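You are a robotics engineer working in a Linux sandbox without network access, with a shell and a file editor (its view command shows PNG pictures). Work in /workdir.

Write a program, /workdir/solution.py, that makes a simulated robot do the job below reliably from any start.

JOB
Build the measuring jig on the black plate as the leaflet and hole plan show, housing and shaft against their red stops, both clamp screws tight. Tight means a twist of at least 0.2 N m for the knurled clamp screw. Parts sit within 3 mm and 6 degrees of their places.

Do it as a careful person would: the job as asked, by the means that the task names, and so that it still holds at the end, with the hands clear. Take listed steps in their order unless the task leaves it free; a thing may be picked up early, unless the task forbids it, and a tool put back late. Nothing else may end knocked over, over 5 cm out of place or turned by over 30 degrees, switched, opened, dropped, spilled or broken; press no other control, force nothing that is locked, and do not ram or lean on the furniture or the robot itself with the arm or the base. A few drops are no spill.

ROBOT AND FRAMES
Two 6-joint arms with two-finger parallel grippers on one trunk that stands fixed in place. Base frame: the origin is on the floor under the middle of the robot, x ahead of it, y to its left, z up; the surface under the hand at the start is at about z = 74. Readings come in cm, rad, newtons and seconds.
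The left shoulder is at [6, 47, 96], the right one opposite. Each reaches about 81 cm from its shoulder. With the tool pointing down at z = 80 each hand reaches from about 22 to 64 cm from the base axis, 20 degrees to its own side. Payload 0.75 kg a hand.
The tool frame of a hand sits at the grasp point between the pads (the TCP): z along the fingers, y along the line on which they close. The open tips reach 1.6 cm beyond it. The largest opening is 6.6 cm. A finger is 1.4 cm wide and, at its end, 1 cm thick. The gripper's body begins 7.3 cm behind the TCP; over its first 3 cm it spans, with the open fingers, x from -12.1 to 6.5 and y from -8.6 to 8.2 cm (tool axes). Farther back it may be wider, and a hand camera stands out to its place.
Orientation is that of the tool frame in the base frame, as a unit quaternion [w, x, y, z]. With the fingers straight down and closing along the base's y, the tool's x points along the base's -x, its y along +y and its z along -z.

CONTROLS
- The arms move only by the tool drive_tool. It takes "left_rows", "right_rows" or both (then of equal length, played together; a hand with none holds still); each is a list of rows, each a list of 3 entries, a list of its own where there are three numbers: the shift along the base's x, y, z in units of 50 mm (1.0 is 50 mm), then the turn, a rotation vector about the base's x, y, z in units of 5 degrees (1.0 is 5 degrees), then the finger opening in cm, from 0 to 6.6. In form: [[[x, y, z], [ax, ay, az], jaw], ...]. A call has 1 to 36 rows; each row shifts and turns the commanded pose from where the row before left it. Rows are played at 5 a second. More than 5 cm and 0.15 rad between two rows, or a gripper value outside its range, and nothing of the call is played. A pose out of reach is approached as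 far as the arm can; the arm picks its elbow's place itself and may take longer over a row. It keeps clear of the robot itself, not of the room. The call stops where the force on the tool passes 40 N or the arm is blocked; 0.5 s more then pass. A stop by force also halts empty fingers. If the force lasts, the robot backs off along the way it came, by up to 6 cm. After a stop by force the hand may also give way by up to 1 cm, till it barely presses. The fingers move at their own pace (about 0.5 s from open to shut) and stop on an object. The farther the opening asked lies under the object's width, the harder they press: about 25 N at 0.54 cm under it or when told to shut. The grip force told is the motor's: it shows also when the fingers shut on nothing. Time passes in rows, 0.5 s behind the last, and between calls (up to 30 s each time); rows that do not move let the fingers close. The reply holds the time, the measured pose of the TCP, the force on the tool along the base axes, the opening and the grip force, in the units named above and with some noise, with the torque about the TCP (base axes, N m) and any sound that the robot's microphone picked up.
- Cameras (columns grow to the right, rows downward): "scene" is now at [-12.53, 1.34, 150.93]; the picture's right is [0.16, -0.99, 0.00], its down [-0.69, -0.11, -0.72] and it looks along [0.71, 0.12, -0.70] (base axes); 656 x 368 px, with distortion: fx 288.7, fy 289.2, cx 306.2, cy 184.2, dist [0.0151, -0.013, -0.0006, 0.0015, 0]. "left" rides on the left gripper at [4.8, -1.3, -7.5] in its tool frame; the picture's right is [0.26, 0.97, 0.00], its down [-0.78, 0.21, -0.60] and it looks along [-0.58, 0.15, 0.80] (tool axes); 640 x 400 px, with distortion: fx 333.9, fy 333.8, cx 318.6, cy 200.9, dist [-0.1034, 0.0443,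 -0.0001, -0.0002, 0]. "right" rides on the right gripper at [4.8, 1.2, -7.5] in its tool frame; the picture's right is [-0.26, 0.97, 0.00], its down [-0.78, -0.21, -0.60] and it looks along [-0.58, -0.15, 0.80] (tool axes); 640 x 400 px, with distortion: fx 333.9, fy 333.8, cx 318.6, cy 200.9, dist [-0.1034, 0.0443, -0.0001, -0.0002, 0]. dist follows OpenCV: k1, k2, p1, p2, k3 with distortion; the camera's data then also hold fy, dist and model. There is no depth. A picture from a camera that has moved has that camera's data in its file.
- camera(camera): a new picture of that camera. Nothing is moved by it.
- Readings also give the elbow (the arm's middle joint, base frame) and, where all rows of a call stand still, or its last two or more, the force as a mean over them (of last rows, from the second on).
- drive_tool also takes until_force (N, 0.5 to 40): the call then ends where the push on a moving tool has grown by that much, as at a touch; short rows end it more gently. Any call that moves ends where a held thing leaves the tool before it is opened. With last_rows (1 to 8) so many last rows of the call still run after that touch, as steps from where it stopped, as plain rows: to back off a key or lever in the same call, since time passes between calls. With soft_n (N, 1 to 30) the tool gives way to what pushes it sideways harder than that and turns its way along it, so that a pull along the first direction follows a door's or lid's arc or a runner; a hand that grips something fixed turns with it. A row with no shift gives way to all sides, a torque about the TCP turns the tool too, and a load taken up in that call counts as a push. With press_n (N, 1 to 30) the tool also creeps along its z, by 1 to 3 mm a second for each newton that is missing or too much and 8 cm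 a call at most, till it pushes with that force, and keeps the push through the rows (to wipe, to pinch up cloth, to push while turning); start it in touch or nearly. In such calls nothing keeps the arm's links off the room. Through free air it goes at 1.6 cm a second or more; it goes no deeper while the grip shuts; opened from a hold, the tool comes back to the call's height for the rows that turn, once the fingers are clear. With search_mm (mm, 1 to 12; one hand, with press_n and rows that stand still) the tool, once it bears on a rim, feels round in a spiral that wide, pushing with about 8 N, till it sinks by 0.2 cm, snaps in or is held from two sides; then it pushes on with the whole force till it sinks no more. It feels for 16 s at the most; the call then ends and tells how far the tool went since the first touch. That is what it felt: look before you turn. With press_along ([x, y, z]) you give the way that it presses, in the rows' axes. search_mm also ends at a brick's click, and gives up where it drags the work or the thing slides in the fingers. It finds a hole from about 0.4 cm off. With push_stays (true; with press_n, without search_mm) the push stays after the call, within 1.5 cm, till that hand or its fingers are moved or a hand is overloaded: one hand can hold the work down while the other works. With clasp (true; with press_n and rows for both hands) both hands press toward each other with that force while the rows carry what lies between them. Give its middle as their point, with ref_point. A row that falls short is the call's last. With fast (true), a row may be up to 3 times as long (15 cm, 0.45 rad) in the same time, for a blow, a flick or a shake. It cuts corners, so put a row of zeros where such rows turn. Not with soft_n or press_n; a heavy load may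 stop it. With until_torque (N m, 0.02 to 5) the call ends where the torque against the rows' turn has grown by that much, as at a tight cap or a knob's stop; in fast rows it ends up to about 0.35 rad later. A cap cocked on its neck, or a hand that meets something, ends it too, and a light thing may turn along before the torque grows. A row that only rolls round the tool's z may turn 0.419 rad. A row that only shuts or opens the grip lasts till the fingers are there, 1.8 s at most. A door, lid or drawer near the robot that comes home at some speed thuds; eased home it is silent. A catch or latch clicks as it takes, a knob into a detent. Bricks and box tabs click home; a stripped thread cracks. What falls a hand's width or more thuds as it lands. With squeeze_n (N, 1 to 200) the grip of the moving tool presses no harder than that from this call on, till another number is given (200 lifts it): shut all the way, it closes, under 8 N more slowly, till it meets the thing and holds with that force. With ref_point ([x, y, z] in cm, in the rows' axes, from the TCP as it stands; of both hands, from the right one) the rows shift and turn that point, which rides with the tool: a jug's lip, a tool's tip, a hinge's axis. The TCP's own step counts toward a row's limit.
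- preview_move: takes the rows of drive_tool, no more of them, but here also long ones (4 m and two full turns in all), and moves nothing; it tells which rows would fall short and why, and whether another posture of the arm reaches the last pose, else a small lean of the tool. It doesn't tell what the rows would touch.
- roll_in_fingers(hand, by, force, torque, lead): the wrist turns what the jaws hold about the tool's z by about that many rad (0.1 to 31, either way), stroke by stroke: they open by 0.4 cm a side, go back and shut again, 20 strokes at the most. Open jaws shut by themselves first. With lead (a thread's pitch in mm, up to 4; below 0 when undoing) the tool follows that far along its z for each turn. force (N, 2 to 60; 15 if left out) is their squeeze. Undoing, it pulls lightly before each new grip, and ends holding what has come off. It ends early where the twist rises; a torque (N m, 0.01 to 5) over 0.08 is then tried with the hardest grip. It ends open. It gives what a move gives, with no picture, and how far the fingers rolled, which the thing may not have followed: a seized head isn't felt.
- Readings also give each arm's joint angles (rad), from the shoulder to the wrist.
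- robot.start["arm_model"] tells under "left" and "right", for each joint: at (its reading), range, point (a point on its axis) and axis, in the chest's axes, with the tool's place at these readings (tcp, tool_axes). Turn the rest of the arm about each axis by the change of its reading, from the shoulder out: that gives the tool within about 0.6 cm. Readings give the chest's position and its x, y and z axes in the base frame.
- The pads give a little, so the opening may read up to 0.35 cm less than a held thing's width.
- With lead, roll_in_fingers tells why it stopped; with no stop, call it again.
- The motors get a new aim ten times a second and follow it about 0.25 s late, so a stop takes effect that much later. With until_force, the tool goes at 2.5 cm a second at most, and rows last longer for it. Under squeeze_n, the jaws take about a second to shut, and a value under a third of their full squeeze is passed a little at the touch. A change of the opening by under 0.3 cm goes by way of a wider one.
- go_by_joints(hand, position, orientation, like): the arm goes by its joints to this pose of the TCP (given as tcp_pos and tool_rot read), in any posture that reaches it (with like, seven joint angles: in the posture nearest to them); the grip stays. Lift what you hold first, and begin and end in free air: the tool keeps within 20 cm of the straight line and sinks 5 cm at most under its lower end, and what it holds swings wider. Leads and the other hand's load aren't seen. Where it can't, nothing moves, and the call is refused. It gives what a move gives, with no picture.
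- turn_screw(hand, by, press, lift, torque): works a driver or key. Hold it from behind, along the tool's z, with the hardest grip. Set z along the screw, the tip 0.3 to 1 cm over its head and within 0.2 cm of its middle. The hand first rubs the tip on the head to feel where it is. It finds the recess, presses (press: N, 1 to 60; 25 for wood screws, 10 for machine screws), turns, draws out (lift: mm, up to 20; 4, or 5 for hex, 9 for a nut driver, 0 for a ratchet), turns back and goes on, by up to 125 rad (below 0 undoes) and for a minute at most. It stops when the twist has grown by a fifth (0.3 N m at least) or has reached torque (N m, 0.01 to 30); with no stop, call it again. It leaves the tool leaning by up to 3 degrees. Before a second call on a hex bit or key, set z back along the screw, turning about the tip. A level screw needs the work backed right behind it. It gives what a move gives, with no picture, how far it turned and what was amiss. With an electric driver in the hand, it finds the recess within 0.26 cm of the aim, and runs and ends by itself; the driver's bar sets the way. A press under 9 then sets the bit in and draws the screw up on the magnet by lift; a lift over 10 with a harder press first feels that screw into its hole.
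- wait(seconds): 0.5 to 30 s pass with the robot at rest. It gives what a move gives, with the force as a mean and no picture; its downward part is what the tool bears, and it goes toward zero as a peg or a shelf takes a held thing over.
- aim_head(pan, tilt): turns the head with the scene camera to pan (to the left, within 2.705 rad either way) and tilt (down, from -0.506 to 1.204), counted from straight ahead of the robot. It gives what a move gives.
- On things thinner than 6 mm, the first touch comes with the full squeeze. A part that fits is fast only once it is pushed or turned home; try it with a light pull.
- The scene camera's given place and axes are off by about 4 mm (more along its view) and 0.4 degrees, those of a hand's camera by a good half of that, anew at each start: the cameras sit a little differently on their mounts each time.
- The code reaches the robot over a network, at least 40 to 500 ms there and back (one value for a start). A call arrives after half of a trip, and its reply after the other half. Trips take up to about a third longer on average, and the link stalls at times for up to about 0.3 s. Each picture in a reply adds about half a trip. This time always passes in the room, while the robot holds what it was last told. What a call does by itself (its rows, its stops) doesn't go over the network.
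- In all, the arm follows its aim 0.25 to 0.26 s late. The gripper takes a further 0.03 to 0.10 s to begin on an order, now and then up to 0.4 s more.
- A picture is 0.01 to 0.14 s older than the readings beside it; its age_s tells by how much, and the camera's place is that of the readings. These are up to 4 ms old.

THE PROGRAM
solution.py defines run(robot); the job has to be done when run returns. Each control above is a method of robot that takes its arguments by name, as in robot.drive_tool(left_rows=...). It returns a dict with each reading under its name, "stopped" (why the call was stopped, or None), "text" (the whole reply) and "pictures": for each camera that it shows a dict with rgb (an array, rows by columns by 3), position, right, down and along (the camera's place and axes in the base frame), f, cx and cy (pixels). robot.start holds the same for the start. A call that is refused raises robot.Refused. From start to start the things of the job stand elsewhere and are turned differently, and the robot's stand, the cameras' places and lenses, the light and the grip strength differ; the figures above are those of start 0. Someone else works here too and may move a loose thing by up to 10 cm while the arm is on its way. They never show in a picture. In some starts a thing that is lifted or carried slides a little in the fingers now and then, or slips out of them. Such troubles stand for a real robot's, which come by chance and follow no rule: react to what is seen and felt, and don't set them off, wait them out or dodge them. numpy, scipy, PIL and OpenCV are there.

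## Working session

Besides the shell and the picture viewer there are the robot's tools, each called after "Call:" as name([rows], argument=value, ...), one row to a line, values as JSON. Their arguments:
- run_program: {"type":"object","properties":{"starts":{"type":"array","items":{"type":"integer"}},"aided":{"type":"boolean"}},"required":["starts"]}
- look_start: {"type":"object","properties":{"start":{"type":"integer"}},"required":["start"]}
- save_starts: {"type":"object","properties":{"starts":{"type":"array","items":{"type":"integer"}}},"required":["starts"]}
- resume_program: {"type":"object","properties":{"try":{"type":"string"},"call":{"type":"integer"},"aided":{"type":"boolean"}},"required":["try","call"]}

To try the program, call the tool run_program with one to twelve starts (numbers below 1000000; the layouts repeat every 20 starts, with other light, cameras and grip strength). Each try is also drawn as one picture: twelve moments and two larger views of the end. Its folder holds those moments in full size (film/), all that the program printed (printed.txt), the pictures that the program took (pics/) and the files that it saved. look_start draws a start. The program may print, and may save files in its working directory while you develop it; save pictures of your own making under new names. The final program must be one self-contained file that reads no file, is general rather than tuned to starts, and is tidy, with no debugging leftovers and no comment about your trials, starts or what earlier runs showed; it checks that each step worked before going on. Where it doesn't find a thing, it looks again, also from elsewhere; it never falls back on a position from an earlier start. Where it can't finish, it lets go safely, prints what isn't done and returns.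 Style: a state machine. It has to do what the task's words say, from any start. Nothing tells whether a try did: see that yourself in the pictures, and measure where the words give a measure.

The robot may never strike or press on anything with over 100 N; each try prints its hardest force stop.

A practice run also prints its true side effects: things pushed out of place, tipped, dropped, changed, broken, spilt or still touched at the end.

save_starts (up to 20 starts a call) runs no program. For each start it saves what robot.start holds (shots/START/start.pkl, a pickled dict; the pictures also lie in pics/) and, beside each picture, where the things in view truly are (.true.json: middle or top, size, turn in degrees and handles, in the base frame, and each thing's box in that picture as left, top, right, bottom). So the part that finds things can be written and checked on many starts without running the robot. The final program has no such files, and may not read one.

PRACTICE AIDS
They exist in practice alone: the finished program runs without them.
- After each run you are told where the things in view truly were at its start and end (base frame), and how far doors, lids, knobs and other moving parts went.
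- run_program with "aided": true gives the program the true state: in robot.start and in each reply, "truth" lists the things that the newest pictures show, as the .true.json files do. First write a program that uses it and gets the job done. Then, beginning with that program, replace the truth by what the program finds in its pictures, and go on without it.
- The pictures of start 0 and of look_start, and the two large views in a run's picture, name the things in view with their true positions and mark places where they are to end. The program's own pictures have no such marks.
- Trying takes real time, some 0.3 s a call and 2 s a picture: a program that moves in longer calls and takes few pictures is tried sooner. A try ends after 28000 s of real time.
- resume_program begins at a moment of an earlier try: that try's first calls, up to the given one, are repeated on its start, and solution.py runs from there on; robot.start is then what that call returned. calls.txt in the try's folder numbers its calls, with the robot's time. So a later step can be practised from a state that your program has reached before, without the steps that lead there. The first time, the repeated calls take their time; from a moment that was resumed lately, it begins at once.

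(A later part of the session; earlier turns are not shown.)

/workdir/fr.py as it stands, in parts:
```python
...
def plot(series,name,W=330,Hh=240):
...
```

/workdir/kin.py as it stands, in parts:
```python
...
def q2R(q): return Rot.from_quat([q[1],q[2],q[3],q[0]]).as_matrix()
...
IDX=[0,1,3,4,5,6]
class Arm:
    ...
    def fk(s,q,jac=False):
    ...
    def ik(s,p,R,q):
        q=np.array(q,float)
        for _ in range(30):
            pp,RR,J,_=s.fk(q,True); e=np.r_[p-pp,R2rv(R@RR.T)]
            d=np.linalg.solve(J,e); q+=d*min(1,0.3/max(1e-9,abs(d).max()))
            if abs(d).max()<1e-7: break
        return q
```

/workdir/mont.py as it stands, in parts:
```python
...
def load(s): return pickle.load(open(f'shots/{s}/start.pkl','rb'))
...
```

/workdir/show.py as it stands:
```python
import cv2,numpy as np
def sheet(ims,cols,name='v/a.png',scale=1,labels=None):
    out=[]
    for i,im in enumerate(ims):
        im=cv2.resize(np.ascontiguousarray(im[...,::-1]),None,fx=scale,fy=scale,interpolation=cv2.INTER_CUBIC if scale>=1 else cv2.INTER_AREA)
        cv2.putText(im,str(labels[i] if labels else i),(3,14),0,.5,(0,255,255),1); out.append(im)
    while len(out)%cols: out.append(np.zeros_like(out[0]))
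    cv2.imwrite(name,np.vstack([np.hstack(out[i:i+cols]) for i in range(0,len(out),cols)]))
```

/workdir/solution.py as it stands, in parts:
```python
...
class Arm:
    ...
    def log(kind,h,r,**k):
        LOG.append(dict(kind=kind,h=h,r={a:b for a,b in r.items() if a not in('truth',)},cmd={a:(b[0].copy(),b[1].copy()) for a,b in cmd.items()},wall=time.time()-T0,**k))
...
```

View /workdir/start0/pics/000_scene.png

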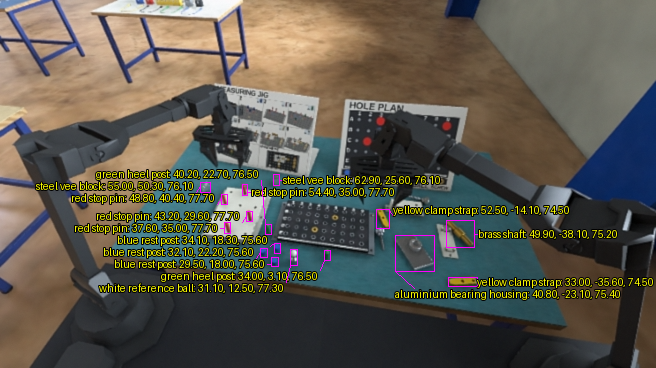

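```bash
cd /workdir; cat solution.py; python3 -c "
import json,glob
for s in range(20):
    T={}
    for f in sorted(glob.glob(f'shots/{s}/pics/*.true.json')):
        d=json.load(open(f))
        th=d if isinstance(d,list) else d.get('things',d)
        for t in th: T[(t['name'],tuple(t['centre']))]=t
    pin=[k for k in T if 'stop' in k[0]]
    px=min(p[1][0] for p in pin); c=None
    print('L',s)
    print('  ', '; '.join(f\"{k[0].split()[1][:5]} {k[1][0]:.0f},{k[1][1]:.0f},{k[1][2]:.1f} t{t.get('tilt',0):.0f}\" for k,t in T.items() if 'stop' not in k[0]))
"
```

```text
import numpy as np, pickle, time
from scipy.spatial.transform import Rotation as Rot
def q2R(q): return Rot.from_quat([q[1],q[2],q[3],q[0]]).as_matrix()
def rv2R(v): return Rot.from_rotvec(v).as_matrix()
def R2rv(R): return Rot.from_matrix(R).as_rotvec()
IDX=[0,1,3,4,5,6]
class Arm:
    def __init__(s,start,h):
        m=start['arm_model'][h]; c=np.array(start['chest position'])
        s.at=np.array(m['at'])[IDX]; s.pt=np.array(m['point'])[IDX]+c
        s.ax=np.array(m['axis'])[IDX]; s.ax/=np.linalg.norm(s.ax,axis=1)[:,None]
        s.p0=np.array(m['tcp'])+c; s.R0=Rot.from_matrix(np.array(m['tool_axes']).T).as_matrix()
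    def fk(s,q,jac=False):
        R=np.eye(3); t=np.zeros(3); A=[];P=[]
        for i in range(6):
            A.append(R@s.ax[i]); P.append(R@s.pt[i]+t)
            Ri=rv2R(s.ax[i]*(q[i]-s.at[i])); t=t+R@(s.pt[i]-Ri@s.pt[i]); R=R@Ri
        p=R@s.p0+t; Rt=R@s.R0
        if not jac: return p,Rt
        A=np.array(A);P=np.array(P)
        return p,Rt,np.vstack([np.cross(A,p-P).T,A.T]),P
    def ik(s,p,R,q):
        q=np.array(q,float)
        for _ in range(40):
            pp,RR,J,_=s.fk(q,True); e=np.r_[p-pp,R2rv(R@RR.T)]
            d=np.linalg.solve(J,e); q+=d*min(1,0.3/max(1e-9,abs(d).max()))
            if abs(d).max()<1e-7: return q
DOWN=np.diag([-1.,1,-1])
Rx=lambda a: Rot.from_euler('x',a,degrees=True).as_matrix()
Ry=lambda a: Rot.from_euler('y',a,degrees=True).as_matrix()
Rz=lambda a: Rot.from_euler('z',a,degrees=True).as_matrix()
SH={'left':np.array([6,47,96.]),'right':np.array([6,-47,96.])}
def run(robot):
    T0=time.time(); rng=np.random.default_rng(1)
    S={'r':robot.start}; LOG=[]
    H=('left','right'); A={h:Arm(robot.start,h) for h in H}
    cmd={h:[np.array(robot.start[h+'_tcp_pos']),q2R(robot.start[h+'_tool_rot'])] for h in H}
    def log(kind,h,r,**k):
        LOG.append(dict(kind=kind,h=h,r={a:b for a,b in r.items() if a not in('truth',)},cmd={a:(b[0].copy(),b[1].copy()) for a,b in cmd.items()},wall=time.time()-T0,**k))
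    log('start',None,robot.start,truth=robot.start['truth'])
    def moves(T,jaw=6.6,still=0,step=3,**kw):
        n=1;D={}
        for h,(p,R) in T.items():
            D[h]=d,rv=np.array(p)-cmd[h][0],R2rv(R@cmd[h][1].T)
            n=int(max(n,np.ceil(np.linalg.norm(d)/step),np.ceil(np.linalg.norm(rv)/0.12)))
        r=robot.drive_tool(**{h+'_rows':[[(d/n/5).tolist(),(np.degrees(rv)/n/5).tolist(),jaw]]*n+[[[0,0,0],[0,0,0],jaw]]*still for h,(d,rv) in D.items()},**kw); S['r']=r
        for h,(p,R) in T.items(): cmd[h]=[np.array(p,float),R]
        log('move',list(T),r,kw=kw)
        for k in r:
            if 'reach' in k: print(k,r[k])
        if r['stopped']: print(r['stopped'])
    def move(h,p,R,**k): moves({h:(p,R)},**k)
    def wait(t):
        r=robot.wait(seconds=t); S['r']=r; log('wait',H,r)
    def pic(h,tag=''):
        r=robot.camera(camera=h); log('pic',h,r,tag=tag,state={a:b for a,b in S['r'].items() if a not in('text','truth')})
    def ok(h,p,R): return np.linalg.norm(p-20*R[:,2]-SH[h])<58.3
    def az(h,p): d=np.array(p)-SH[h]; return np.degrees(np.arctan2(d[1],d[0]))
    tr=robot.start['truth']
    pin=[t for t in tr if 'stop' in t['name']][0]['centre']
    hs=[t for t in tr if 'housing' in t['name']][0]['centre']
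    c=np.array([pin[0]+8.4,pin[1]-30,0])
    mode={40.8:'grip',33.8:'parts',38.2:'parts',38.4:'parts',36.3:'fric',43.7:'fric',33.9:'parts'}[hs[0]]
    move('right',[35,-35,98],DOWN)
    if mode=='fric':
        for base in ({'left':([40,25,88],DOWN),'right':([40,-25,88],DOWN)},{'left':([50,10,88],Rz(-40)@Ry(-25)@DOWN),'right':([50,-12,88],Rz(40)@Ry(-15)@DOWN)},{'left':([32,42,88],Rz(40)@Ry(15)@DOWN),'right':([32,-42,88],Rz(-60)@Ry(15)@DOWN)}):
            moves(base); wait(1)
            q0={h:A[h].ik(*cmd[h],np.array(S['r'][h+'_joint angles'])[IDX]) for h in H}
            dq=np.zeros(6); sc=np.array([.012,.03,.04,.03,.03,.03])
            for i in range(60):
                dq=np.clip(dq+rng.normal(size=6)*sc*(1 if i%3==0 else .25),-2*sc,2*sc)
                moves({h:A[h].fk(q0[h]+dq) for h in H},still=[0,0,3,0][i%4])
                if i%10==9: wait(1); wait(3)
        h='left'; move(h,[42,8,86],Rz(-45)@Ry(-10)@DOWN,jaw=0)
        move(h,[42,8,74],cmd[h][1],jaw=0,until_force=4,step=1); wait(1); wait(1)
        for i in range(4): move(h,cmd[h][0]+[0,0,.5],cmd[h][1],jaw=0)
        move(h,cmd[h][0],cmd[h][1],jaw=0,still=5,press_n=5); wait(1); wait(1)
        for i in range(4): move(h,cmd[h][0]+[0,0,.5],cmd[h][1],jaw=0)
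    else:
      for h,sg in(('left',1),('right',-1)):
        for dx,dy,z,yaw,tilt in [(-9,6,90,0,-5),(-8,8,86,-50,0),(-7,8,88,-90,-10),(-4,2,88,-45,-25)]:
            p=c+[dx,sg*dy,z]; R=Rz(sg*yaw)@Ry(tilt)@DOWN
            while not ok(h,p,R): p=p+(SH[h]-p)*[.02,.02,0]
            move(h,p,R,still=2); pic(h,'plate')
        move(h,[35,sg*30,98],DOWN)
    if mode=='grip':
        for j in (6.6,5,4,3,2.4,1.8,1.2,0):
            moves({h:([35,s*30,98],DOWN) for h,s in zip(H,(1,-1))},jaw=j,still=4); pic('left','jaw'); pic('right','jaw')
        for j in (6.6,1.8):
          for yaw in (0,45,90,-45,-90,-150):
            moves({'left':([38,9,96],Rz(yaw)@DOWN),'right':([40,-9,100],Rz(100)@Ry(-45)@DOWN)},jaw=j,still=2); pic('right','grip')
          move('left',[38,9,96],DOWN)
        moves({h:([35,s*30,98],DOWN) for h,s in zip(H,(1,-1))})
    if mode=='parts':
        seen=set()
        extra=[dict(name='x rack',centre=[c[0]+13,c[1]-29,76],tilt=0),dict(name='x cradle',centre=[c[0]+1,c[1]-39,75],tilt=0),dict(name='x plate',centre=[c[0]-4,c[1]+13,75],tilt=0)]
        for t in tr+extra:
            key=(t['name'],t['tilt']>45)
            if key in seen: continue
            if hs[0]!=33.8 and not(t['tilt']>45 or t['name'][:3] in('ste','bra','x r','yel')): continue
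            seen.add(key); x=np.array(t['centre']); h='left' if x[1]>c[1]-5 else 'right'
            for da,tilt,dist in [(0,-30,6),(-50,-10,6),(50,-10,6),(0,25,8)]:
                R=Rz(az(h,x)+da)@Ry(tilt)@DOWN
                look=R@[-.533,0,.833]; p=x-look*dist; p[2]=max(p[2],82.5)
                if not ok(h,p,R): continue
                move(h,[cmd[h][0][0],cmd[h][0][1],max(cmd[h][0][2],87)],cmd[h][1]) if ok(h,np.r_[cmd[h][0][:2],87],cmd[h][1]) else None
                move(h,p+[0,0,2],R); move(h,p,R,still=2); pic(h,t)
            move(h,[35,30 if h=='left' else -30,92],DOWN)
    pickle.dump(LOG,open('log.pkl','wb'))
L 0
   rest 30,18,75.6 t0; rest 34,18,75.6 t0; rest 32,22,75.6 t0; heel 34,3,76.5 t0; heel 40,23,76.5 t0; vee 55,50,76.1 t0; vee 63,26,76.1 t0; refer 31,12,77.3 t0; beari 41,-23,75.4 t0; shaft 50,-38,75.2 t34; clamp 33,-36,74.5 t0; clamp 52,-14,74.5 t0
L 1
   rest 61,20,75.6 t0; rest 60,27,75.6 t0; rest 32,17,75.6 t0; heel 29,24,76.5 t0; heel 35,50,76.5 t0; vee 32,13,76.1 t0; vee 58,2,75.4 t90; refer 32,40,77.3 t0; beari 34,-19,75.4 t0; shaft 38,-34,75.2 t11; clamp 33,6,74.5 t0; clamp 59,8,74.5 t0
L 2
   rest 58,42,75.6 t0; rest 54,34,75.3 t109; rest 40,5,75.6 t0; heel 63,37,76.5 t0; heel 43,10,76.5 t0; vee 42,26,76.1 t0; vee 67,13,74.7 t90; refer 50,40,77.3 t0; beari 46,-29,75.4 t0; shaft 51,-51,75.2 t0; clamp 72,-47,74.5 t0; clamp 42,-17,74.5 t0
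L 3
   rest 41,19,74.9 t90; rest 61,23,75.6 t0; rest 43,18,75.6 t0; heel 27,10,76.5 t0; heel 56,44,76.5 t0; vee 53,15,76.1 t0; vee 57,9,76.1 t0; refer 24,5,77.3 t0; beari 36,-25,75.4 t0; shaft 37,-43,75.3 t12; clamp 25,-18,74.5 t0; clamp 61,-4,74.5 t0
L 4
   rest 25,6,75.6 t0; rest 28,51,75.6 t0; rest 22,10,75.6 t0; heel 36,30,76.5 t0; heel 65,50,76.5 t0; vee 41,27,76.1 t0; vee 54,28,76.1 t0; refer 56,36,77.3 t0; beari 33,-17,75.4 t0; shaft 44,-34,75.2 t79; clamp 54,1,74.5 t0; clamp 51,-31,74.5 t0
L 5
   rest 28,18,74.9 t90; rest 58,49,75.6 t0; rest 53,28,75.6 t0; heel 25,23,74.8 t90; heel 55,7,76.5 t0; vee 35,51,76.1 t0; vee 24,32,76.1 t0; refer 47,49,77.3 t0; beari 38,-17,75.4 t0; shaft 46,-34,75.2 t0; clamp 27,-34,74.5 t0; clamp 27,5,74.5 t0
L 6
   rest 37,11,75.6 t0; rest 39,19,75.6 t0; rest 40,42,75.6 t0; heel 67,34,76.5 t0; heel 57,12,77.3 t0; vee 35,20,76.1 t0; vee 57,43,76.1 t0; refer 54,19,74.9 t89; beari 38,-26,75.4 t0; shaft 50,-36,75.5 t9; clamp 58,-49,74.5 t0; clamp 65,-7,74.5 t0
L 7
   rest 54,26,74.9 t90; rest 61,12,75.6 t0; rest 29,34,75.6 t0; heel 30,40,76.5 t0; heel 29,23,76.5 t0; vee 65,21,76.1 t0; vee 60,39,74.7 t90; refer 61,2,77.3 t0; beari 34,-30,75.4 t0; shaft 42,-45,75.2 t0; clamp 34,-15,74.5 t0; clamp 64,-7,74.5 t0
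L 8
   rest 63,28,75.6 t0; rest 31,44,75.6 t0; rest 30,12,75.6 t0; heel 58,44,76.5 t0; heel 31,17,76.5 t0; vee 49,21,76.7 t0; vee 58,19,76.1 t0; refer 32,29,77.3 t0; beari 44,-22,75.4 t0; shaft 56,-33,75.2 t0; clamp 63,13,74.5 t0; clamp 32,-10,74.5 t0
L 9
   rest 69,48,75.6 t0; rest 64,44,75.6 t0; rest 48,50,75.6 t0; heel 62,16,76.5 t0; heel 35,46,76.5 t0; vee 65,31,76.1 t0; vee 31,42,76.1 t0; refer 56,49,77.3 t0; beari 40,-25,75.4 t0; shaft 47,-34,75.6 t3; clamp 38,-41,74.5 t0; clamp 66,-26,74.5 t0
L 10
   rest 39,3,75.6 t0; rest 43,4,75.6 t0; rest 38,17,75.6 t0; heel 47,-6,76.5 t0; heel 42,12,76.5 t0; vee 69,12,76.1 t0; vee 68,28,76.1 t0; refer 52,20,74.9 t89; beari 46,-30,75.4 t0; shaft 63,-50,75.2 t0; clamp 42,-12,74.5 t0; clamp 44,-44,74.5 t0
L 11
   rest 54,36,75.6 t0; rest 59,45,75.6 t0; rest 24,58,75.6 t0; heel 50,30,76.5 t0; heel 29,21,76.5 t0; vee 29,53,76.1 t0; vee 56,24,76.1 t0; refer 24,30,77.3 t0; beari 32,-11,75.4 t0; shaft 51,-25,75.2 t0; clamp 25,-1,74.5 t0; clamp 44,-4,74.5 t0
L 12
   rest 56,25,75.6 t0; rest 67,15,75.6 t0; rest 58,11,74.9 t90; heel 32,1,76.5 t0; heel 35,22,76.5 t0; vee 43,24,74.9 t79; vee 60,6,76.1 t0; refer 60,25,77.3 t0; beari 34,-31,75.4 t0; shaft 46,-42,75.2 t0; clamp 58,-35,74.5 t0; clamp 64,-21,74.5 t0
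L 13
   rest 54,28,75.6 t0; rest 59,16,75.6 t0; rest 27,45,75.6 t0; heel 28,16,76.5 t0; heel 62,34,76.5 t0; vee 24,30,76.1 t0; vee 29,24,76.1 t0; refer 30,32,77.3 t0; beari 37,-16,75.4 t0; shaft 52,-28,75.2 t169; clamp 40,-38,74.5 t0; clamp 59,-7,74.5 t0
L 14
   rest 36,19,75.6 t0; rest 31,33,75.6 t0; rest 29,26,75.6 t0; heel 48,21,77.1 t0; heel 30,5,76.5 t0; vee 63,35,76.1 t0; vee 61,26,76.1 t0; refer 48,54,77.3 t0; beari 38,-24,75.4 t0; shaft 62,-36,75.2 t0; clamp 50,-20,74.5 t0; clamp 58,1,74.5 t0
L 15
   rest 33,25,75.6 t0; rest 28,14,75.6 t0; rest 32,3,75.6 t0; heel 29,18,76.5 t0; heel 61,33,76.5 t0; vee 31,47,76.1 t0; vee 46,49,76.1 t0; refer 30,52,77.3 t0; beari 36,-20,75.4 t0; shaft 47,-39,75.2 t0; clamp 48,-25,74.5 t0; clamp 64,-34,74.5 t0
L 16
   rest 53,37,75.6 t0; rest 49,13,75.6 t0; rest 40,47,75.6 t0; heel 25,12,76.5 t0; heel 24,16,76.5 t0; vee 52,20,76.1 t0; vee 22,35,76.1 t0; refer 24,49,77.3 t0; beari 24,-28,75.4 t0; shaft 43,-44,75.2 t0; clamp 55,-12,74.5 t0; clamp 36,-19,74.5 t0
L 17
   rest 42,55,75.6 t0; rest 59,13,75.6 t0; rest 25,15,75.6 t0; heel 26,29,76.5 t0; heel 55,8,76.5 t0; vee 36,54,76.1 t0; vee 26,54,76.1 t0; refer 25,46,77.3 t0; beari 29,-18,75.4 t0; shaft 38,-40,75.2 t0; clamp 63,-7,74.5 t0; clamp 45,-20,74.5 t0
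L 18
   rest 60,29,74.9 t90; rest 52,26,75.3 t107; rest 63,18,75.6 t0; heel 62,9,76.5 t0; heel 36,23,76.5 t0; vee 47,25,75.6 t75; vee 64,45,76.1 t0; refer 32,14,77.3 t0; beari 32,-22,75.4 t0; shaft 53,-40,75.2 t0; clamp 32,-9,74.5 t0; clamp 45,-28,74.5 t0
L 19
   rest 38,5,75.6 t0; rest 49,44,75.6 t0; rest 35,25,75.6 t0; heel 67,21,76.5 t0; heel 39,40,76.5 t0; vee 66,43,76.1 t0; vee 34,15,76.1 t0; refer 67,8,77.3 t0; beari 40,-29,75.4 t0; shaft 56,-45,75.2 t0; clamp 64,-9,74.5 t0; clamp 51,-30,74.5 t0
```

```bash
cd /workdir; ls runs runs/005_start0 runs/005_start1 runs/005_start1/pics | head -80; ls v pics
```

```text
runs:
002_start1
003_start0
004_start0
004_start15
004_start20
004_start40
005_start0
005_start1
005_start15
005_start5
005_start6
005_start8

runs/005_start0:
calls.txt
film
film.png
log.pkl
pics
printed.txt
solution.py

runs/005_start1:
calls.txt
film
film.png
log.pkl
pics
printed.txt
solution.py

runs/005_start1/pics:
000_left.json
000_left.png
000_right.json
000_right.png
000_scene.json
000_scene.png
004_left.json
004_left.png
006_left.json
006_left.png
009_left.json
009_left.png
011_left.json
011_left.png
015_right.json
015_right.png
018_right.json
018_right.png
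020_right.json
020_right.png
022_right.json
022_right.png
029_left.json
029_left.png
034_left.json
034_left.png
039_left.json
039_left.png
045_left.json
045_left.png
050_left.json
050_left.png
055_left.json
055_left.png
059_left.json
059_left.png
065_left.json
065_left.png
070_left.json
070_left.png
075_left.json
075_left.png
080_left.json
080_left.png
086_left.json
086_left.png
091_left.json
pics:

v:
a.png
b.png
m0.png
m1.png
m2.png
m3.png
m4.png
```

```bash
cd /workdir; python3 -c "
import pickle,numpy as np
from show import *
L=pickle.load(open('runs/005_start1/log.pkl','rb'))
P=[e for e in L if e['kind']=='pic']
print(len(P))
ims=[e['r']['pictures'][e['h']]['rgb'][::-1,::-1] for e in P]
lab=[f\"{i} {e['tag']['name'] if isinstance(e['tag'],dict) else e['tag']}\" for i,e in enumerate(P)]
sheet(ims,6,'v/a.png',0.5,lab)
"
```

```text
51
```

View /workdir/v/a.png

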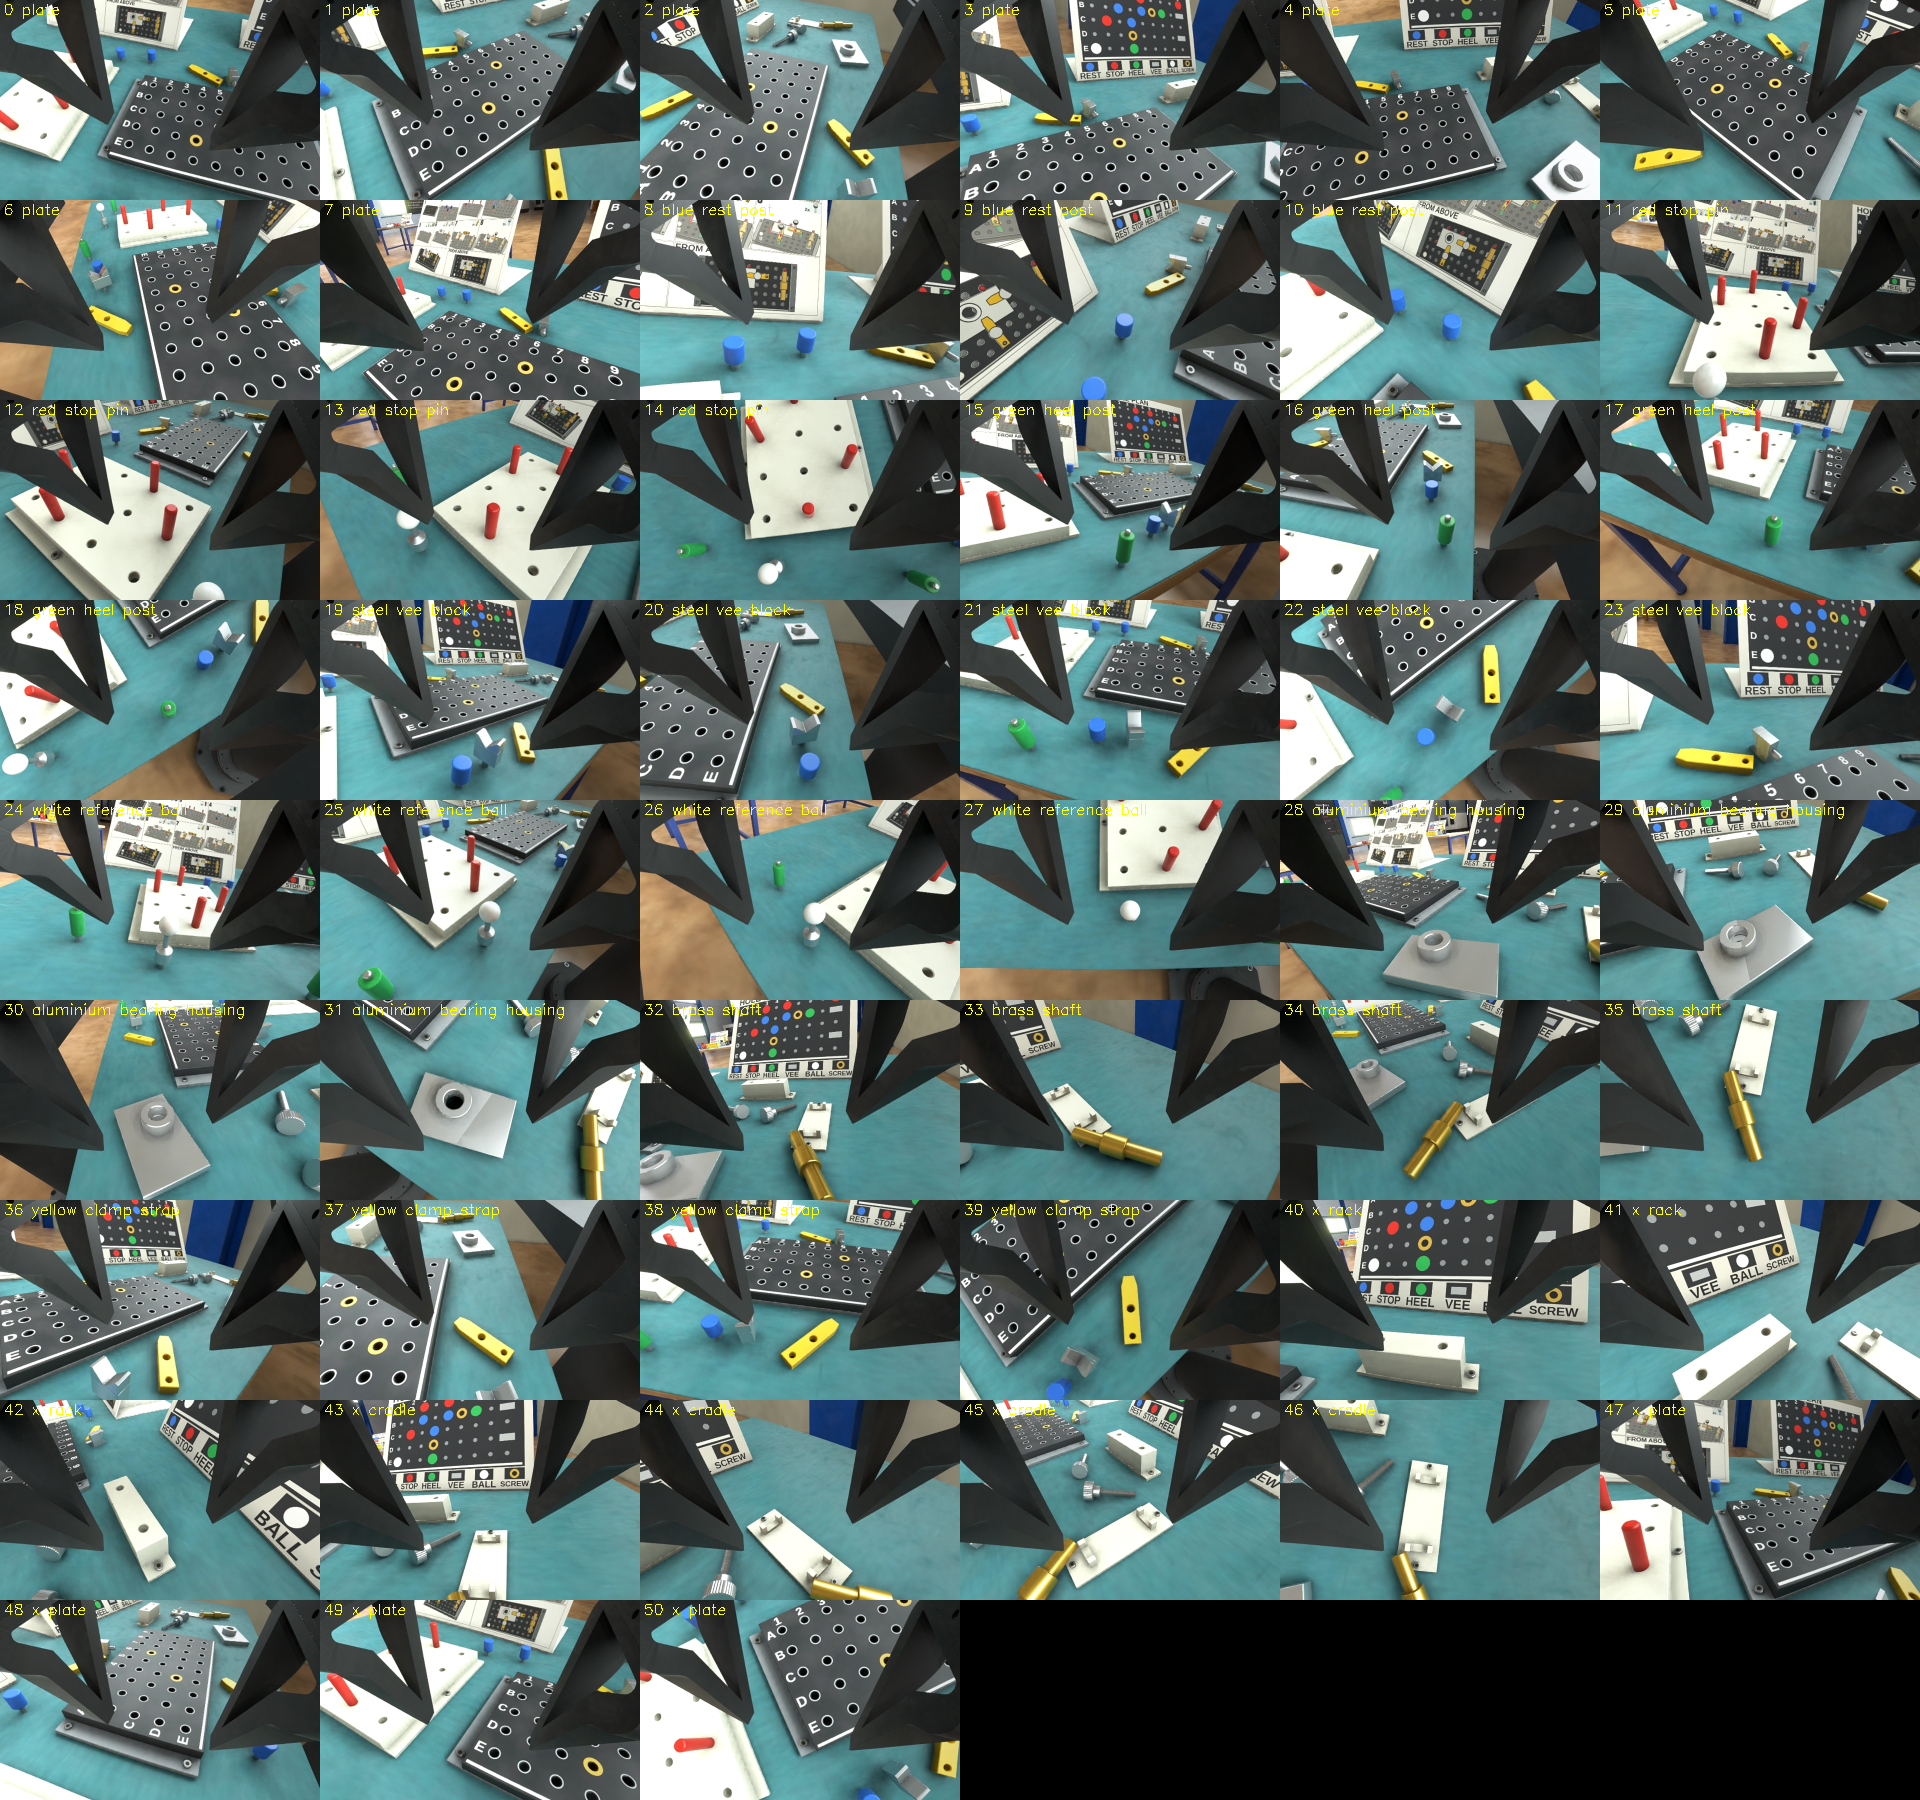

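```bash
cd /workdir; cat > fr4.py <<'E'
from kin import *
for s in range(0,20,4):
    st=pickle.load(open(f'shots/{s}/start.pkl','rb')); print(st['chest position'],st['arm_model']['left']['point'][:2],st['head pan, tilt'])
for run in (15,8):
  L=pickle.load(open(f'runs/005_start{run}/log.pkl','rb'))
  st=L[0]['r']
  if run==15: print({k:v for k,v in L[5]['r'].items() if k!='text'}); print(L[5]['r']['text'])
  for h in('left','right'):
    A=Arm(st,h); D=[];T=[];M=[]
    for e in L[3:-16]:
        r=e['r']; q=np.array(r[h+'_joint angles'])[IDX]
        q=A.ik(np.array(r[h+'_tcp_pos']),q2R(r[h+'_tool_rot']),q)
        qc=A.ik(*e['cmd'][h],q); J=A.fk(q,True)[2]
        tau=J[:3].T@np.array(r[h+'_ft_force'])/100+J[3:].T@np.array(r[h+'_moment'])
        D.append(qc-q);T.append(tau)
    D=np.array(D);T=np.array(T)
    for j in range(6):
        seg=np.arange(len(D))*3//len(D); X=np.c_[T[:,j],np.eye(3)[seg]]
        a=np.linalg.lstsq(X,D[:,j],rcond=None)[0]
        print(run,h,j,'kp %.1f'%(-1/a[0]),'off',a[1:]*1e3,'res %.2f'%(np.std(X@a-D[:,j])*1e3),'std %.2f'%(D[:,j].std()*1e3),'tau range',np.percentile(T[:,j],[5,95]))
E
python3 fr4.py
```

```text
[0.0, 0.01, 95.97] [[6.0, 47.0, -4.8], [6.0, 47.0, 0.0]] [0.162, 0.771]
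[-0.02, -0.01, 96.0] [[6.0, 47.0, -4.8], [6.0, 47.0, 0.0]] [0.021, 0.958]
[-0.0, 0.01, 96.0] [[6.0, 47.0, -4.8], [6.0, 47.0, 0.0]] [-0.084, 1.033]
[-0.02, -0.01, 95.99] [[6.0, 47.0, -4.8], [6.0, 47.0, 0.0]] [0.017, 0.869]
[0.02, 0.0, 96.0] [[6.0, 47.0, -4.8], [6.0, 47.0, 0.0]] [-0.073, 1.134]
{'stopped': None, 'clock': 10.0, 'left_tcp_pos': [39.21, 26.22, 87.02], 'left_tool_rot': [-0.014, 0.001, 0.999, 0.029], 'left_ft_force': [1.1, -0.7, 2.6], 'left_moment': [-0.01, -0.04, 0.01], 'left_opening': 6.59, 'left_grip_force': 0.1, 'left_joint angles': [0.576, 0.309, 0.0, 1.819, -0.038, 1.072, 0.59], 'left_elbow': [18.33, 39.01, 122.79], 'right_tcp_pos': [38.99, -26.41, 87.47], 'right_tool_rot': [-0.018, -0.003, 1.0, -0.023], 'right_ft_force': [-1.8, -1.4, 1.6], 'right_moment': [0.07, -0.17, 0.03], 'right_opening': 6.58, 'right_grip_force': 0.0, 'right_joint angles': [0.567, 0.293, 0.0, 1.824, -0.021, 1.08, 0.571], 'right_elbow': [18.08, -39.44, 123.09], "left joints allow a turn about the tool's z of": [3.665, -2.443], "right joints allow a turn about the tool's z of": [2.443, -3.491], 'chest position': [0.01, -0.01, 96.0], 'chest axes': [[1.0, 0.0, 0.0], [0.0, 1.0, 0.0], [0.0, 0.0, 1.0]], 'head pan, tilt': [0.099, 0.981], 'pictures': {}}
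clock: 10.0
left_tcp_pos: [39.21, 26.22, 87.02]
left_tool_rot: [-0.014, 0.001, 0.999, 0.029]
left_ft_force: [1.1, -0.7, 2.6]
left_moment: [-0.01, -0.04, 0.01]
left_opening: 6.59
left_grip_force: 0.1
left_joint angles: [0.576, 0.309, 0.0, 1.819, -0.038, 1.072, 0.59]
left_elbow: [18.33, 39.01, 122.79]
right_tcp_pos: [38.99, -26.41, 87.47]
right_tool_rot: [-0.018, -0.003, 1.0, -0.023]
right_ft_force: [-1.8, -1.4, 1.6]
right_moment: [0.07, -0.17, 0.03]
right_opening: 6.58
right_grip_force: 0.0
right_joint angles: [0.567, 0.293, 0.0, 1.824, -0.021, 1.08, 0.571]
right_elbow: [18.08, -39.44, 123.09]
left joints allow a turn about the tool's z of: [3.665, -2.443]
right joints allow a turn about the tool's z of: [2.443, -3.491]
chest position: [0.01, -0.01, 96.0]
chest axes: [[1.0, 0.0, 0.0], [0.0, 1.0, 0.0], [0.0, 0.0, 1.0]]
head pan, tilt: [0.099, 0.981]
15 left 0 kp 442.3 off [-0.48   3.01  -1.453] res 2.15 std 2.93 tau range [-0.398  0.486]
15 left 1 kp 139.6 off [ 1.803 -1.525 18.811] res 10.81 std 15.83 tau range [-1.209  1.799]
15 left 2 kp 315.3 off [-14.501 -17.969  -9.341] res 3.38 std 7.55 tau range [-2.493  3.071]
15 left 3 kp 105.5 off [  0.632 -13.049   5.462] res 3.55 std 8.79 tau range [-0.214  0.154]
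15 left 4 kp 1558.3 off [ 5.992  8.154 -7.142] res 3.78 std 7.71 tau range [-1.436  1.871]
15 left 5 kp 57.2 off [ 0.095 13.461 -7.193] res 4.20 std 9.55 tau range [-0.07   0.051]
15 right 0 kp 257.7 off [8.541 9.563 4.978] res 1.94 std 2.90 tau range [-0.39  0.47]
15 right 1 kp 127.4 off [16.113  5.798 35.776] res 11.19 std 18.54 tau range [-0.855  1.636]
15 right 2 kp 347.4 off [-10.954  -9.306  -3.233] res 3.80 std 6.86 tau range [-2.032  2.79 ]
15 right 3 kp 115.3 off [-16.255 -27.313   2.89 ] res 3.49 std 13.07 tau range [-0.219  0.18 ]
15 right 4 kp 29120.7 off [ -7.719 -11.745 -22.271] res 4.61 std 7.67 tau range [-1.293  1.731]
15 right 5 kp 36.8 off [15.855 23.3   -6.825] res 4.49 std 13.57 tau range [-0.055  0.049]
8 left 0 kp 214.6 off [ 1.79   5.322 -0.687] res 2.79 std 3.88 tau range [-0.369  0.489]
8 left 1 kp 108.7 off [ 4.296 -2.89  22.216] res 10.29 std 17.34 tau range [-1.022  1.527]
8 left 2 kp 343.7 off [-10.126  -9.056  -6.033] res 3.57 std 5.96 tau range [-2.127  2.502]
8 left 3 kp 117.8 off [ -3.678 -20.906   2.993] res 3.90 std 10.83 tau range [-0.224  0.205]
8 left 4 kp 949.8 off [  1.647   1.039 -11.414] res 4.72 std 7.62 tau range [-1.294  1.499]
8 left 5 kp 78.9 off [ 2.805 19.019 -7.571] res 5.12 std 12.11 tau range [-0.061  0.062]
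8 right 0 kp 350.6 off [ 3.053  6.102 -4.72 ] res 2.21 std 5.08 tau range [-0.348  0.413]
8 right 1 kp 142.9 off [ 8.983  2.726 32.542] res 10.66 std 18.30 tau range [-0.826  1.751]
8 right 2 kp 310.2 off [-7.971 -8.909 -3.909] res 4.30 std 7.01 tau range [-2.311  2.624]
8 right 3 kp 157.1 off [-10.905 -24.018   5.233] res 3.53 std 12.56 tau range [-0.237  0.172]
8 right 4 kp -1362.4 off [ -2.443  -3.996 -16.057] res 4.78 std 7.80 tau range [-1.299  1.616]
8 right 5 kp 52.0 off [  8.498  19.041 -16.466] res 4.20 std 15.45 tau range [-0.057  0.059]
```

```bash
cd /workdir; cat > fr5.py <<'E'
from kin import *
import matplotlib; matplotlib.use('Agg'); import matplotlib.pyplot as plt
fig,ax=plt.subplots(6,2,figsize=(18,14))
L=pickle.load(open(f'runs/005_start15/log.pkl','rb'))
st=L[0]['r']
for k,h in enumerate(('left','right')):
    A=Arm(st,h); D=[];Q=[]
    for e in L[:-16]:
        r=e['r']; q=np.array(r[h+'_joint angles'])[IDX]
        qc=A.ik(*e['cmd'][h],q); D.append(qc-q);Q.append(q)
    D=np.array(D)*1e3;Q=np.array(Q); dQ=np.r_[np.zeros((1,6)),np.diff(Q,axis=0)]
    for j in range(6):
        ax[j,k].plot(D[:,j],'k-',lw=.4); ax[j,k].scatter(range(len(D)),D[:,j],c=np.clip(dQ[:,j],-.006,.006),cmap='coolwarm',s=14); ax[j,k].grid()
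plt.tight_layout(); plt.savefig('v/a.png',dpi=90)
E
python3 fr5.py
```

```text
Traceback (most recent call last):
  File "/workdir/fr5.py", line 2, in <module>
    import matplotlib; matplotlib.use('Agg'); import matplotlib.pyplot as plt
    ^^^^^^^^^^^^^^^^^
ModuleNotFoundError: No module named 'matplotlib'
```

View /workdir/v/a.png

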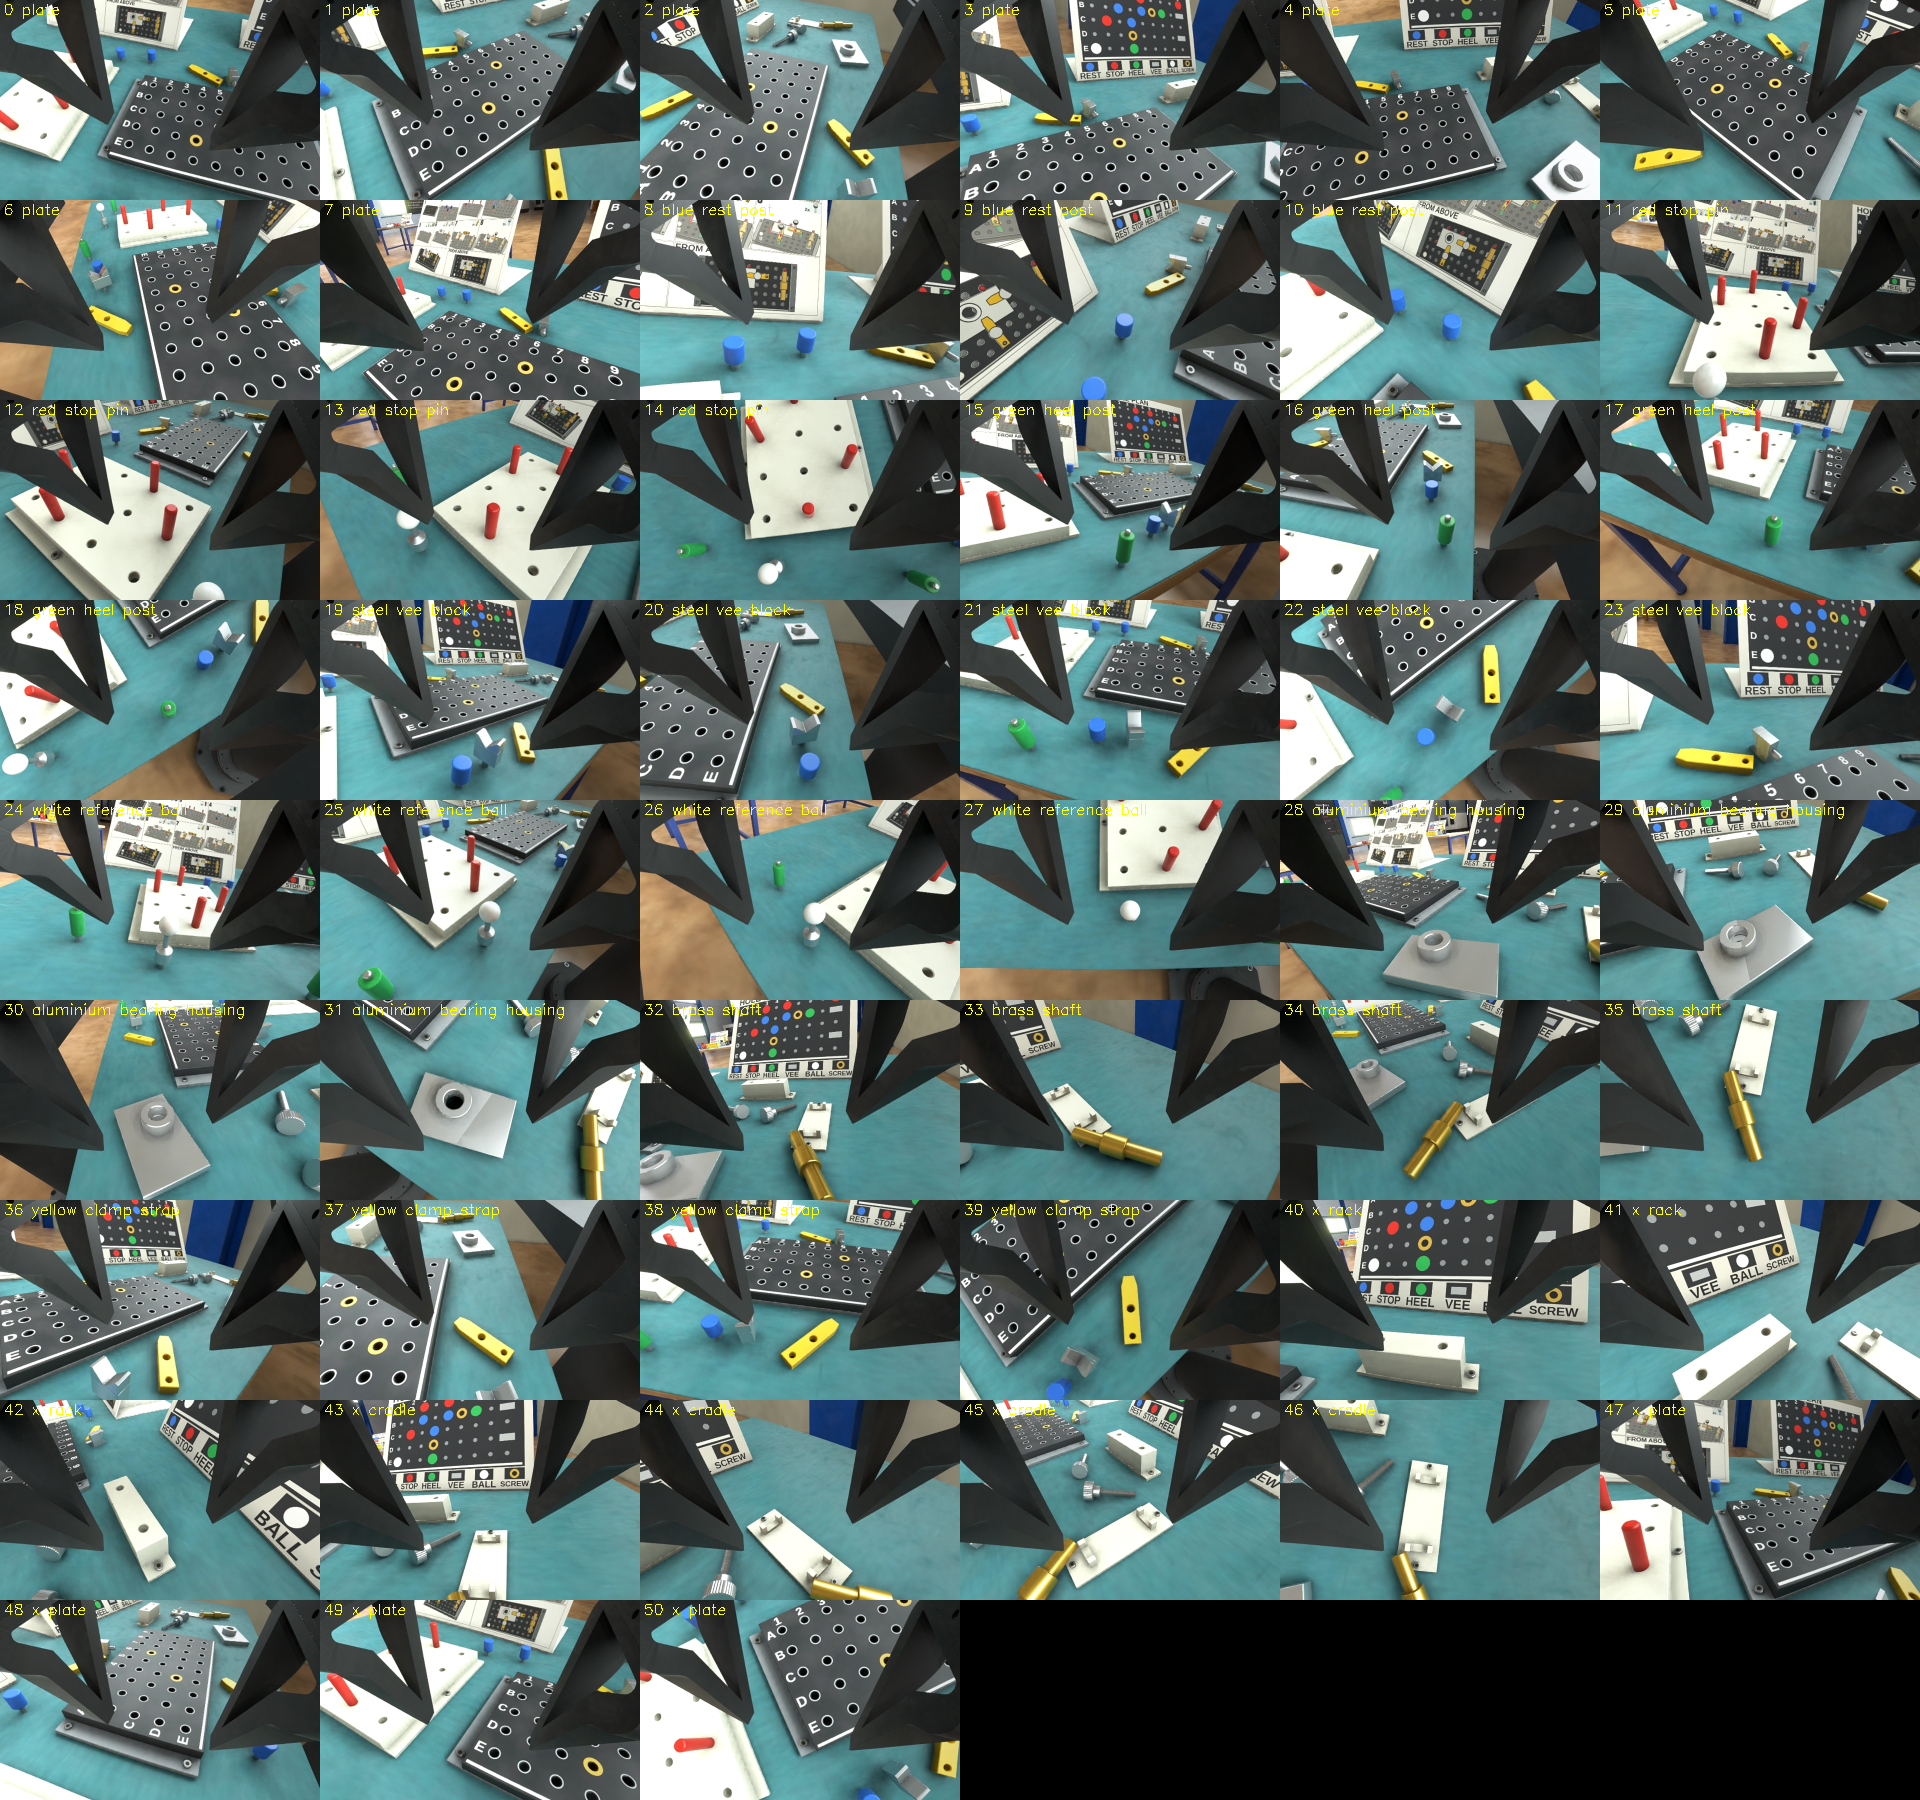

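```bash
cd /workdir; cat >> show.py <<'E'
def plot(series,w=700,h=150,title='',cols=None,yr=None):
    im=np.full((h,w,3),255,np.uint8); allv=np.concatenate([np.asarray(s[1],float) for s in series]); allx=np.concatenate([np.asarray(s[0],float) for s in series])
    lo,hi=yr or (allv.min(),allv.max()); hi+=1e-9; x0,x1=allx.min(),allx.max()+1e-9
    f=lambda x,y:(int(40+(x-x0)/(x1-x0)*(w-50)),int(h-8-(y-lo)/(hi-lo)*(h-16)))
    st=10**np.floor(np.log10((hi-lo)/2)); st*=1 if (hi-lo)/st<7 else 2 if (hi-lo)/st<14 else 5
    for y in np.arange(np.ceil(lo/st)*st,hi,st):
        cv2.line(im,f(x0,y),f(x1,y),(210,210,210)); cv2.putText(im,'%g'%round(y,4),(0,f(x0,y)[1]+4),0,.35,(0,0,0))
    pal=[(0,0,0),(220,0,0),(0,0,220),(0,150,0),(200,0,200),(0,160,160)]
    for k,s in enumerate(series):
        P=[f(a,b) for a,b in zip(s[0],s[1])]
        if len(s)<3: cv2.polylines(im,[np.array(P)],False,pal[k%6])
        for i,p in enumerate(P): cv2.circle(im,p,2,pal[k%6] if len(s)<3 else pal[int(s[2][i])],-1)
    cv2.putText(im,title+' x %.3g..%.3g'%(x0,x1),(50,12),0,.4,(0,0,0)); return im
E
cat > fr5.py <<'E'
from kin import *
from show import *
L=pickle.load(open(f'runs/005_start15/log.pkl','rb'))
st=L[0]['r']; ims={}
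for k,h in enumerate(('left','right')):
    A=Arm(st,h); D=[];Q=[]
    for e in L[:-16]:
        r=e['r']; q=np.array(r[h+'_joint angles'])[IDX]
        qc=A.ik(*e['cmd'][h],q); D.append(qc-q);Q.append(q)
    D=np.array(D)*1e3;Q=np.array(Q); dQ=np.r_[np.zeros((1,6)),np.diff(Q,axis=0)]
    for j in range(6):
        ims[j,k]=plot([(range(len(D)),D[:,j],np.where(dQ[:,j]>.004,1,np.where(dQ[:,j]<-.004,2,0)))],title=f'{h} {j}')
sheet([ims[j,k] for j in range(6) for k in range(2)],2,labels=['']*12)
E
python3 fr5.py
```

```text
(no output)
```

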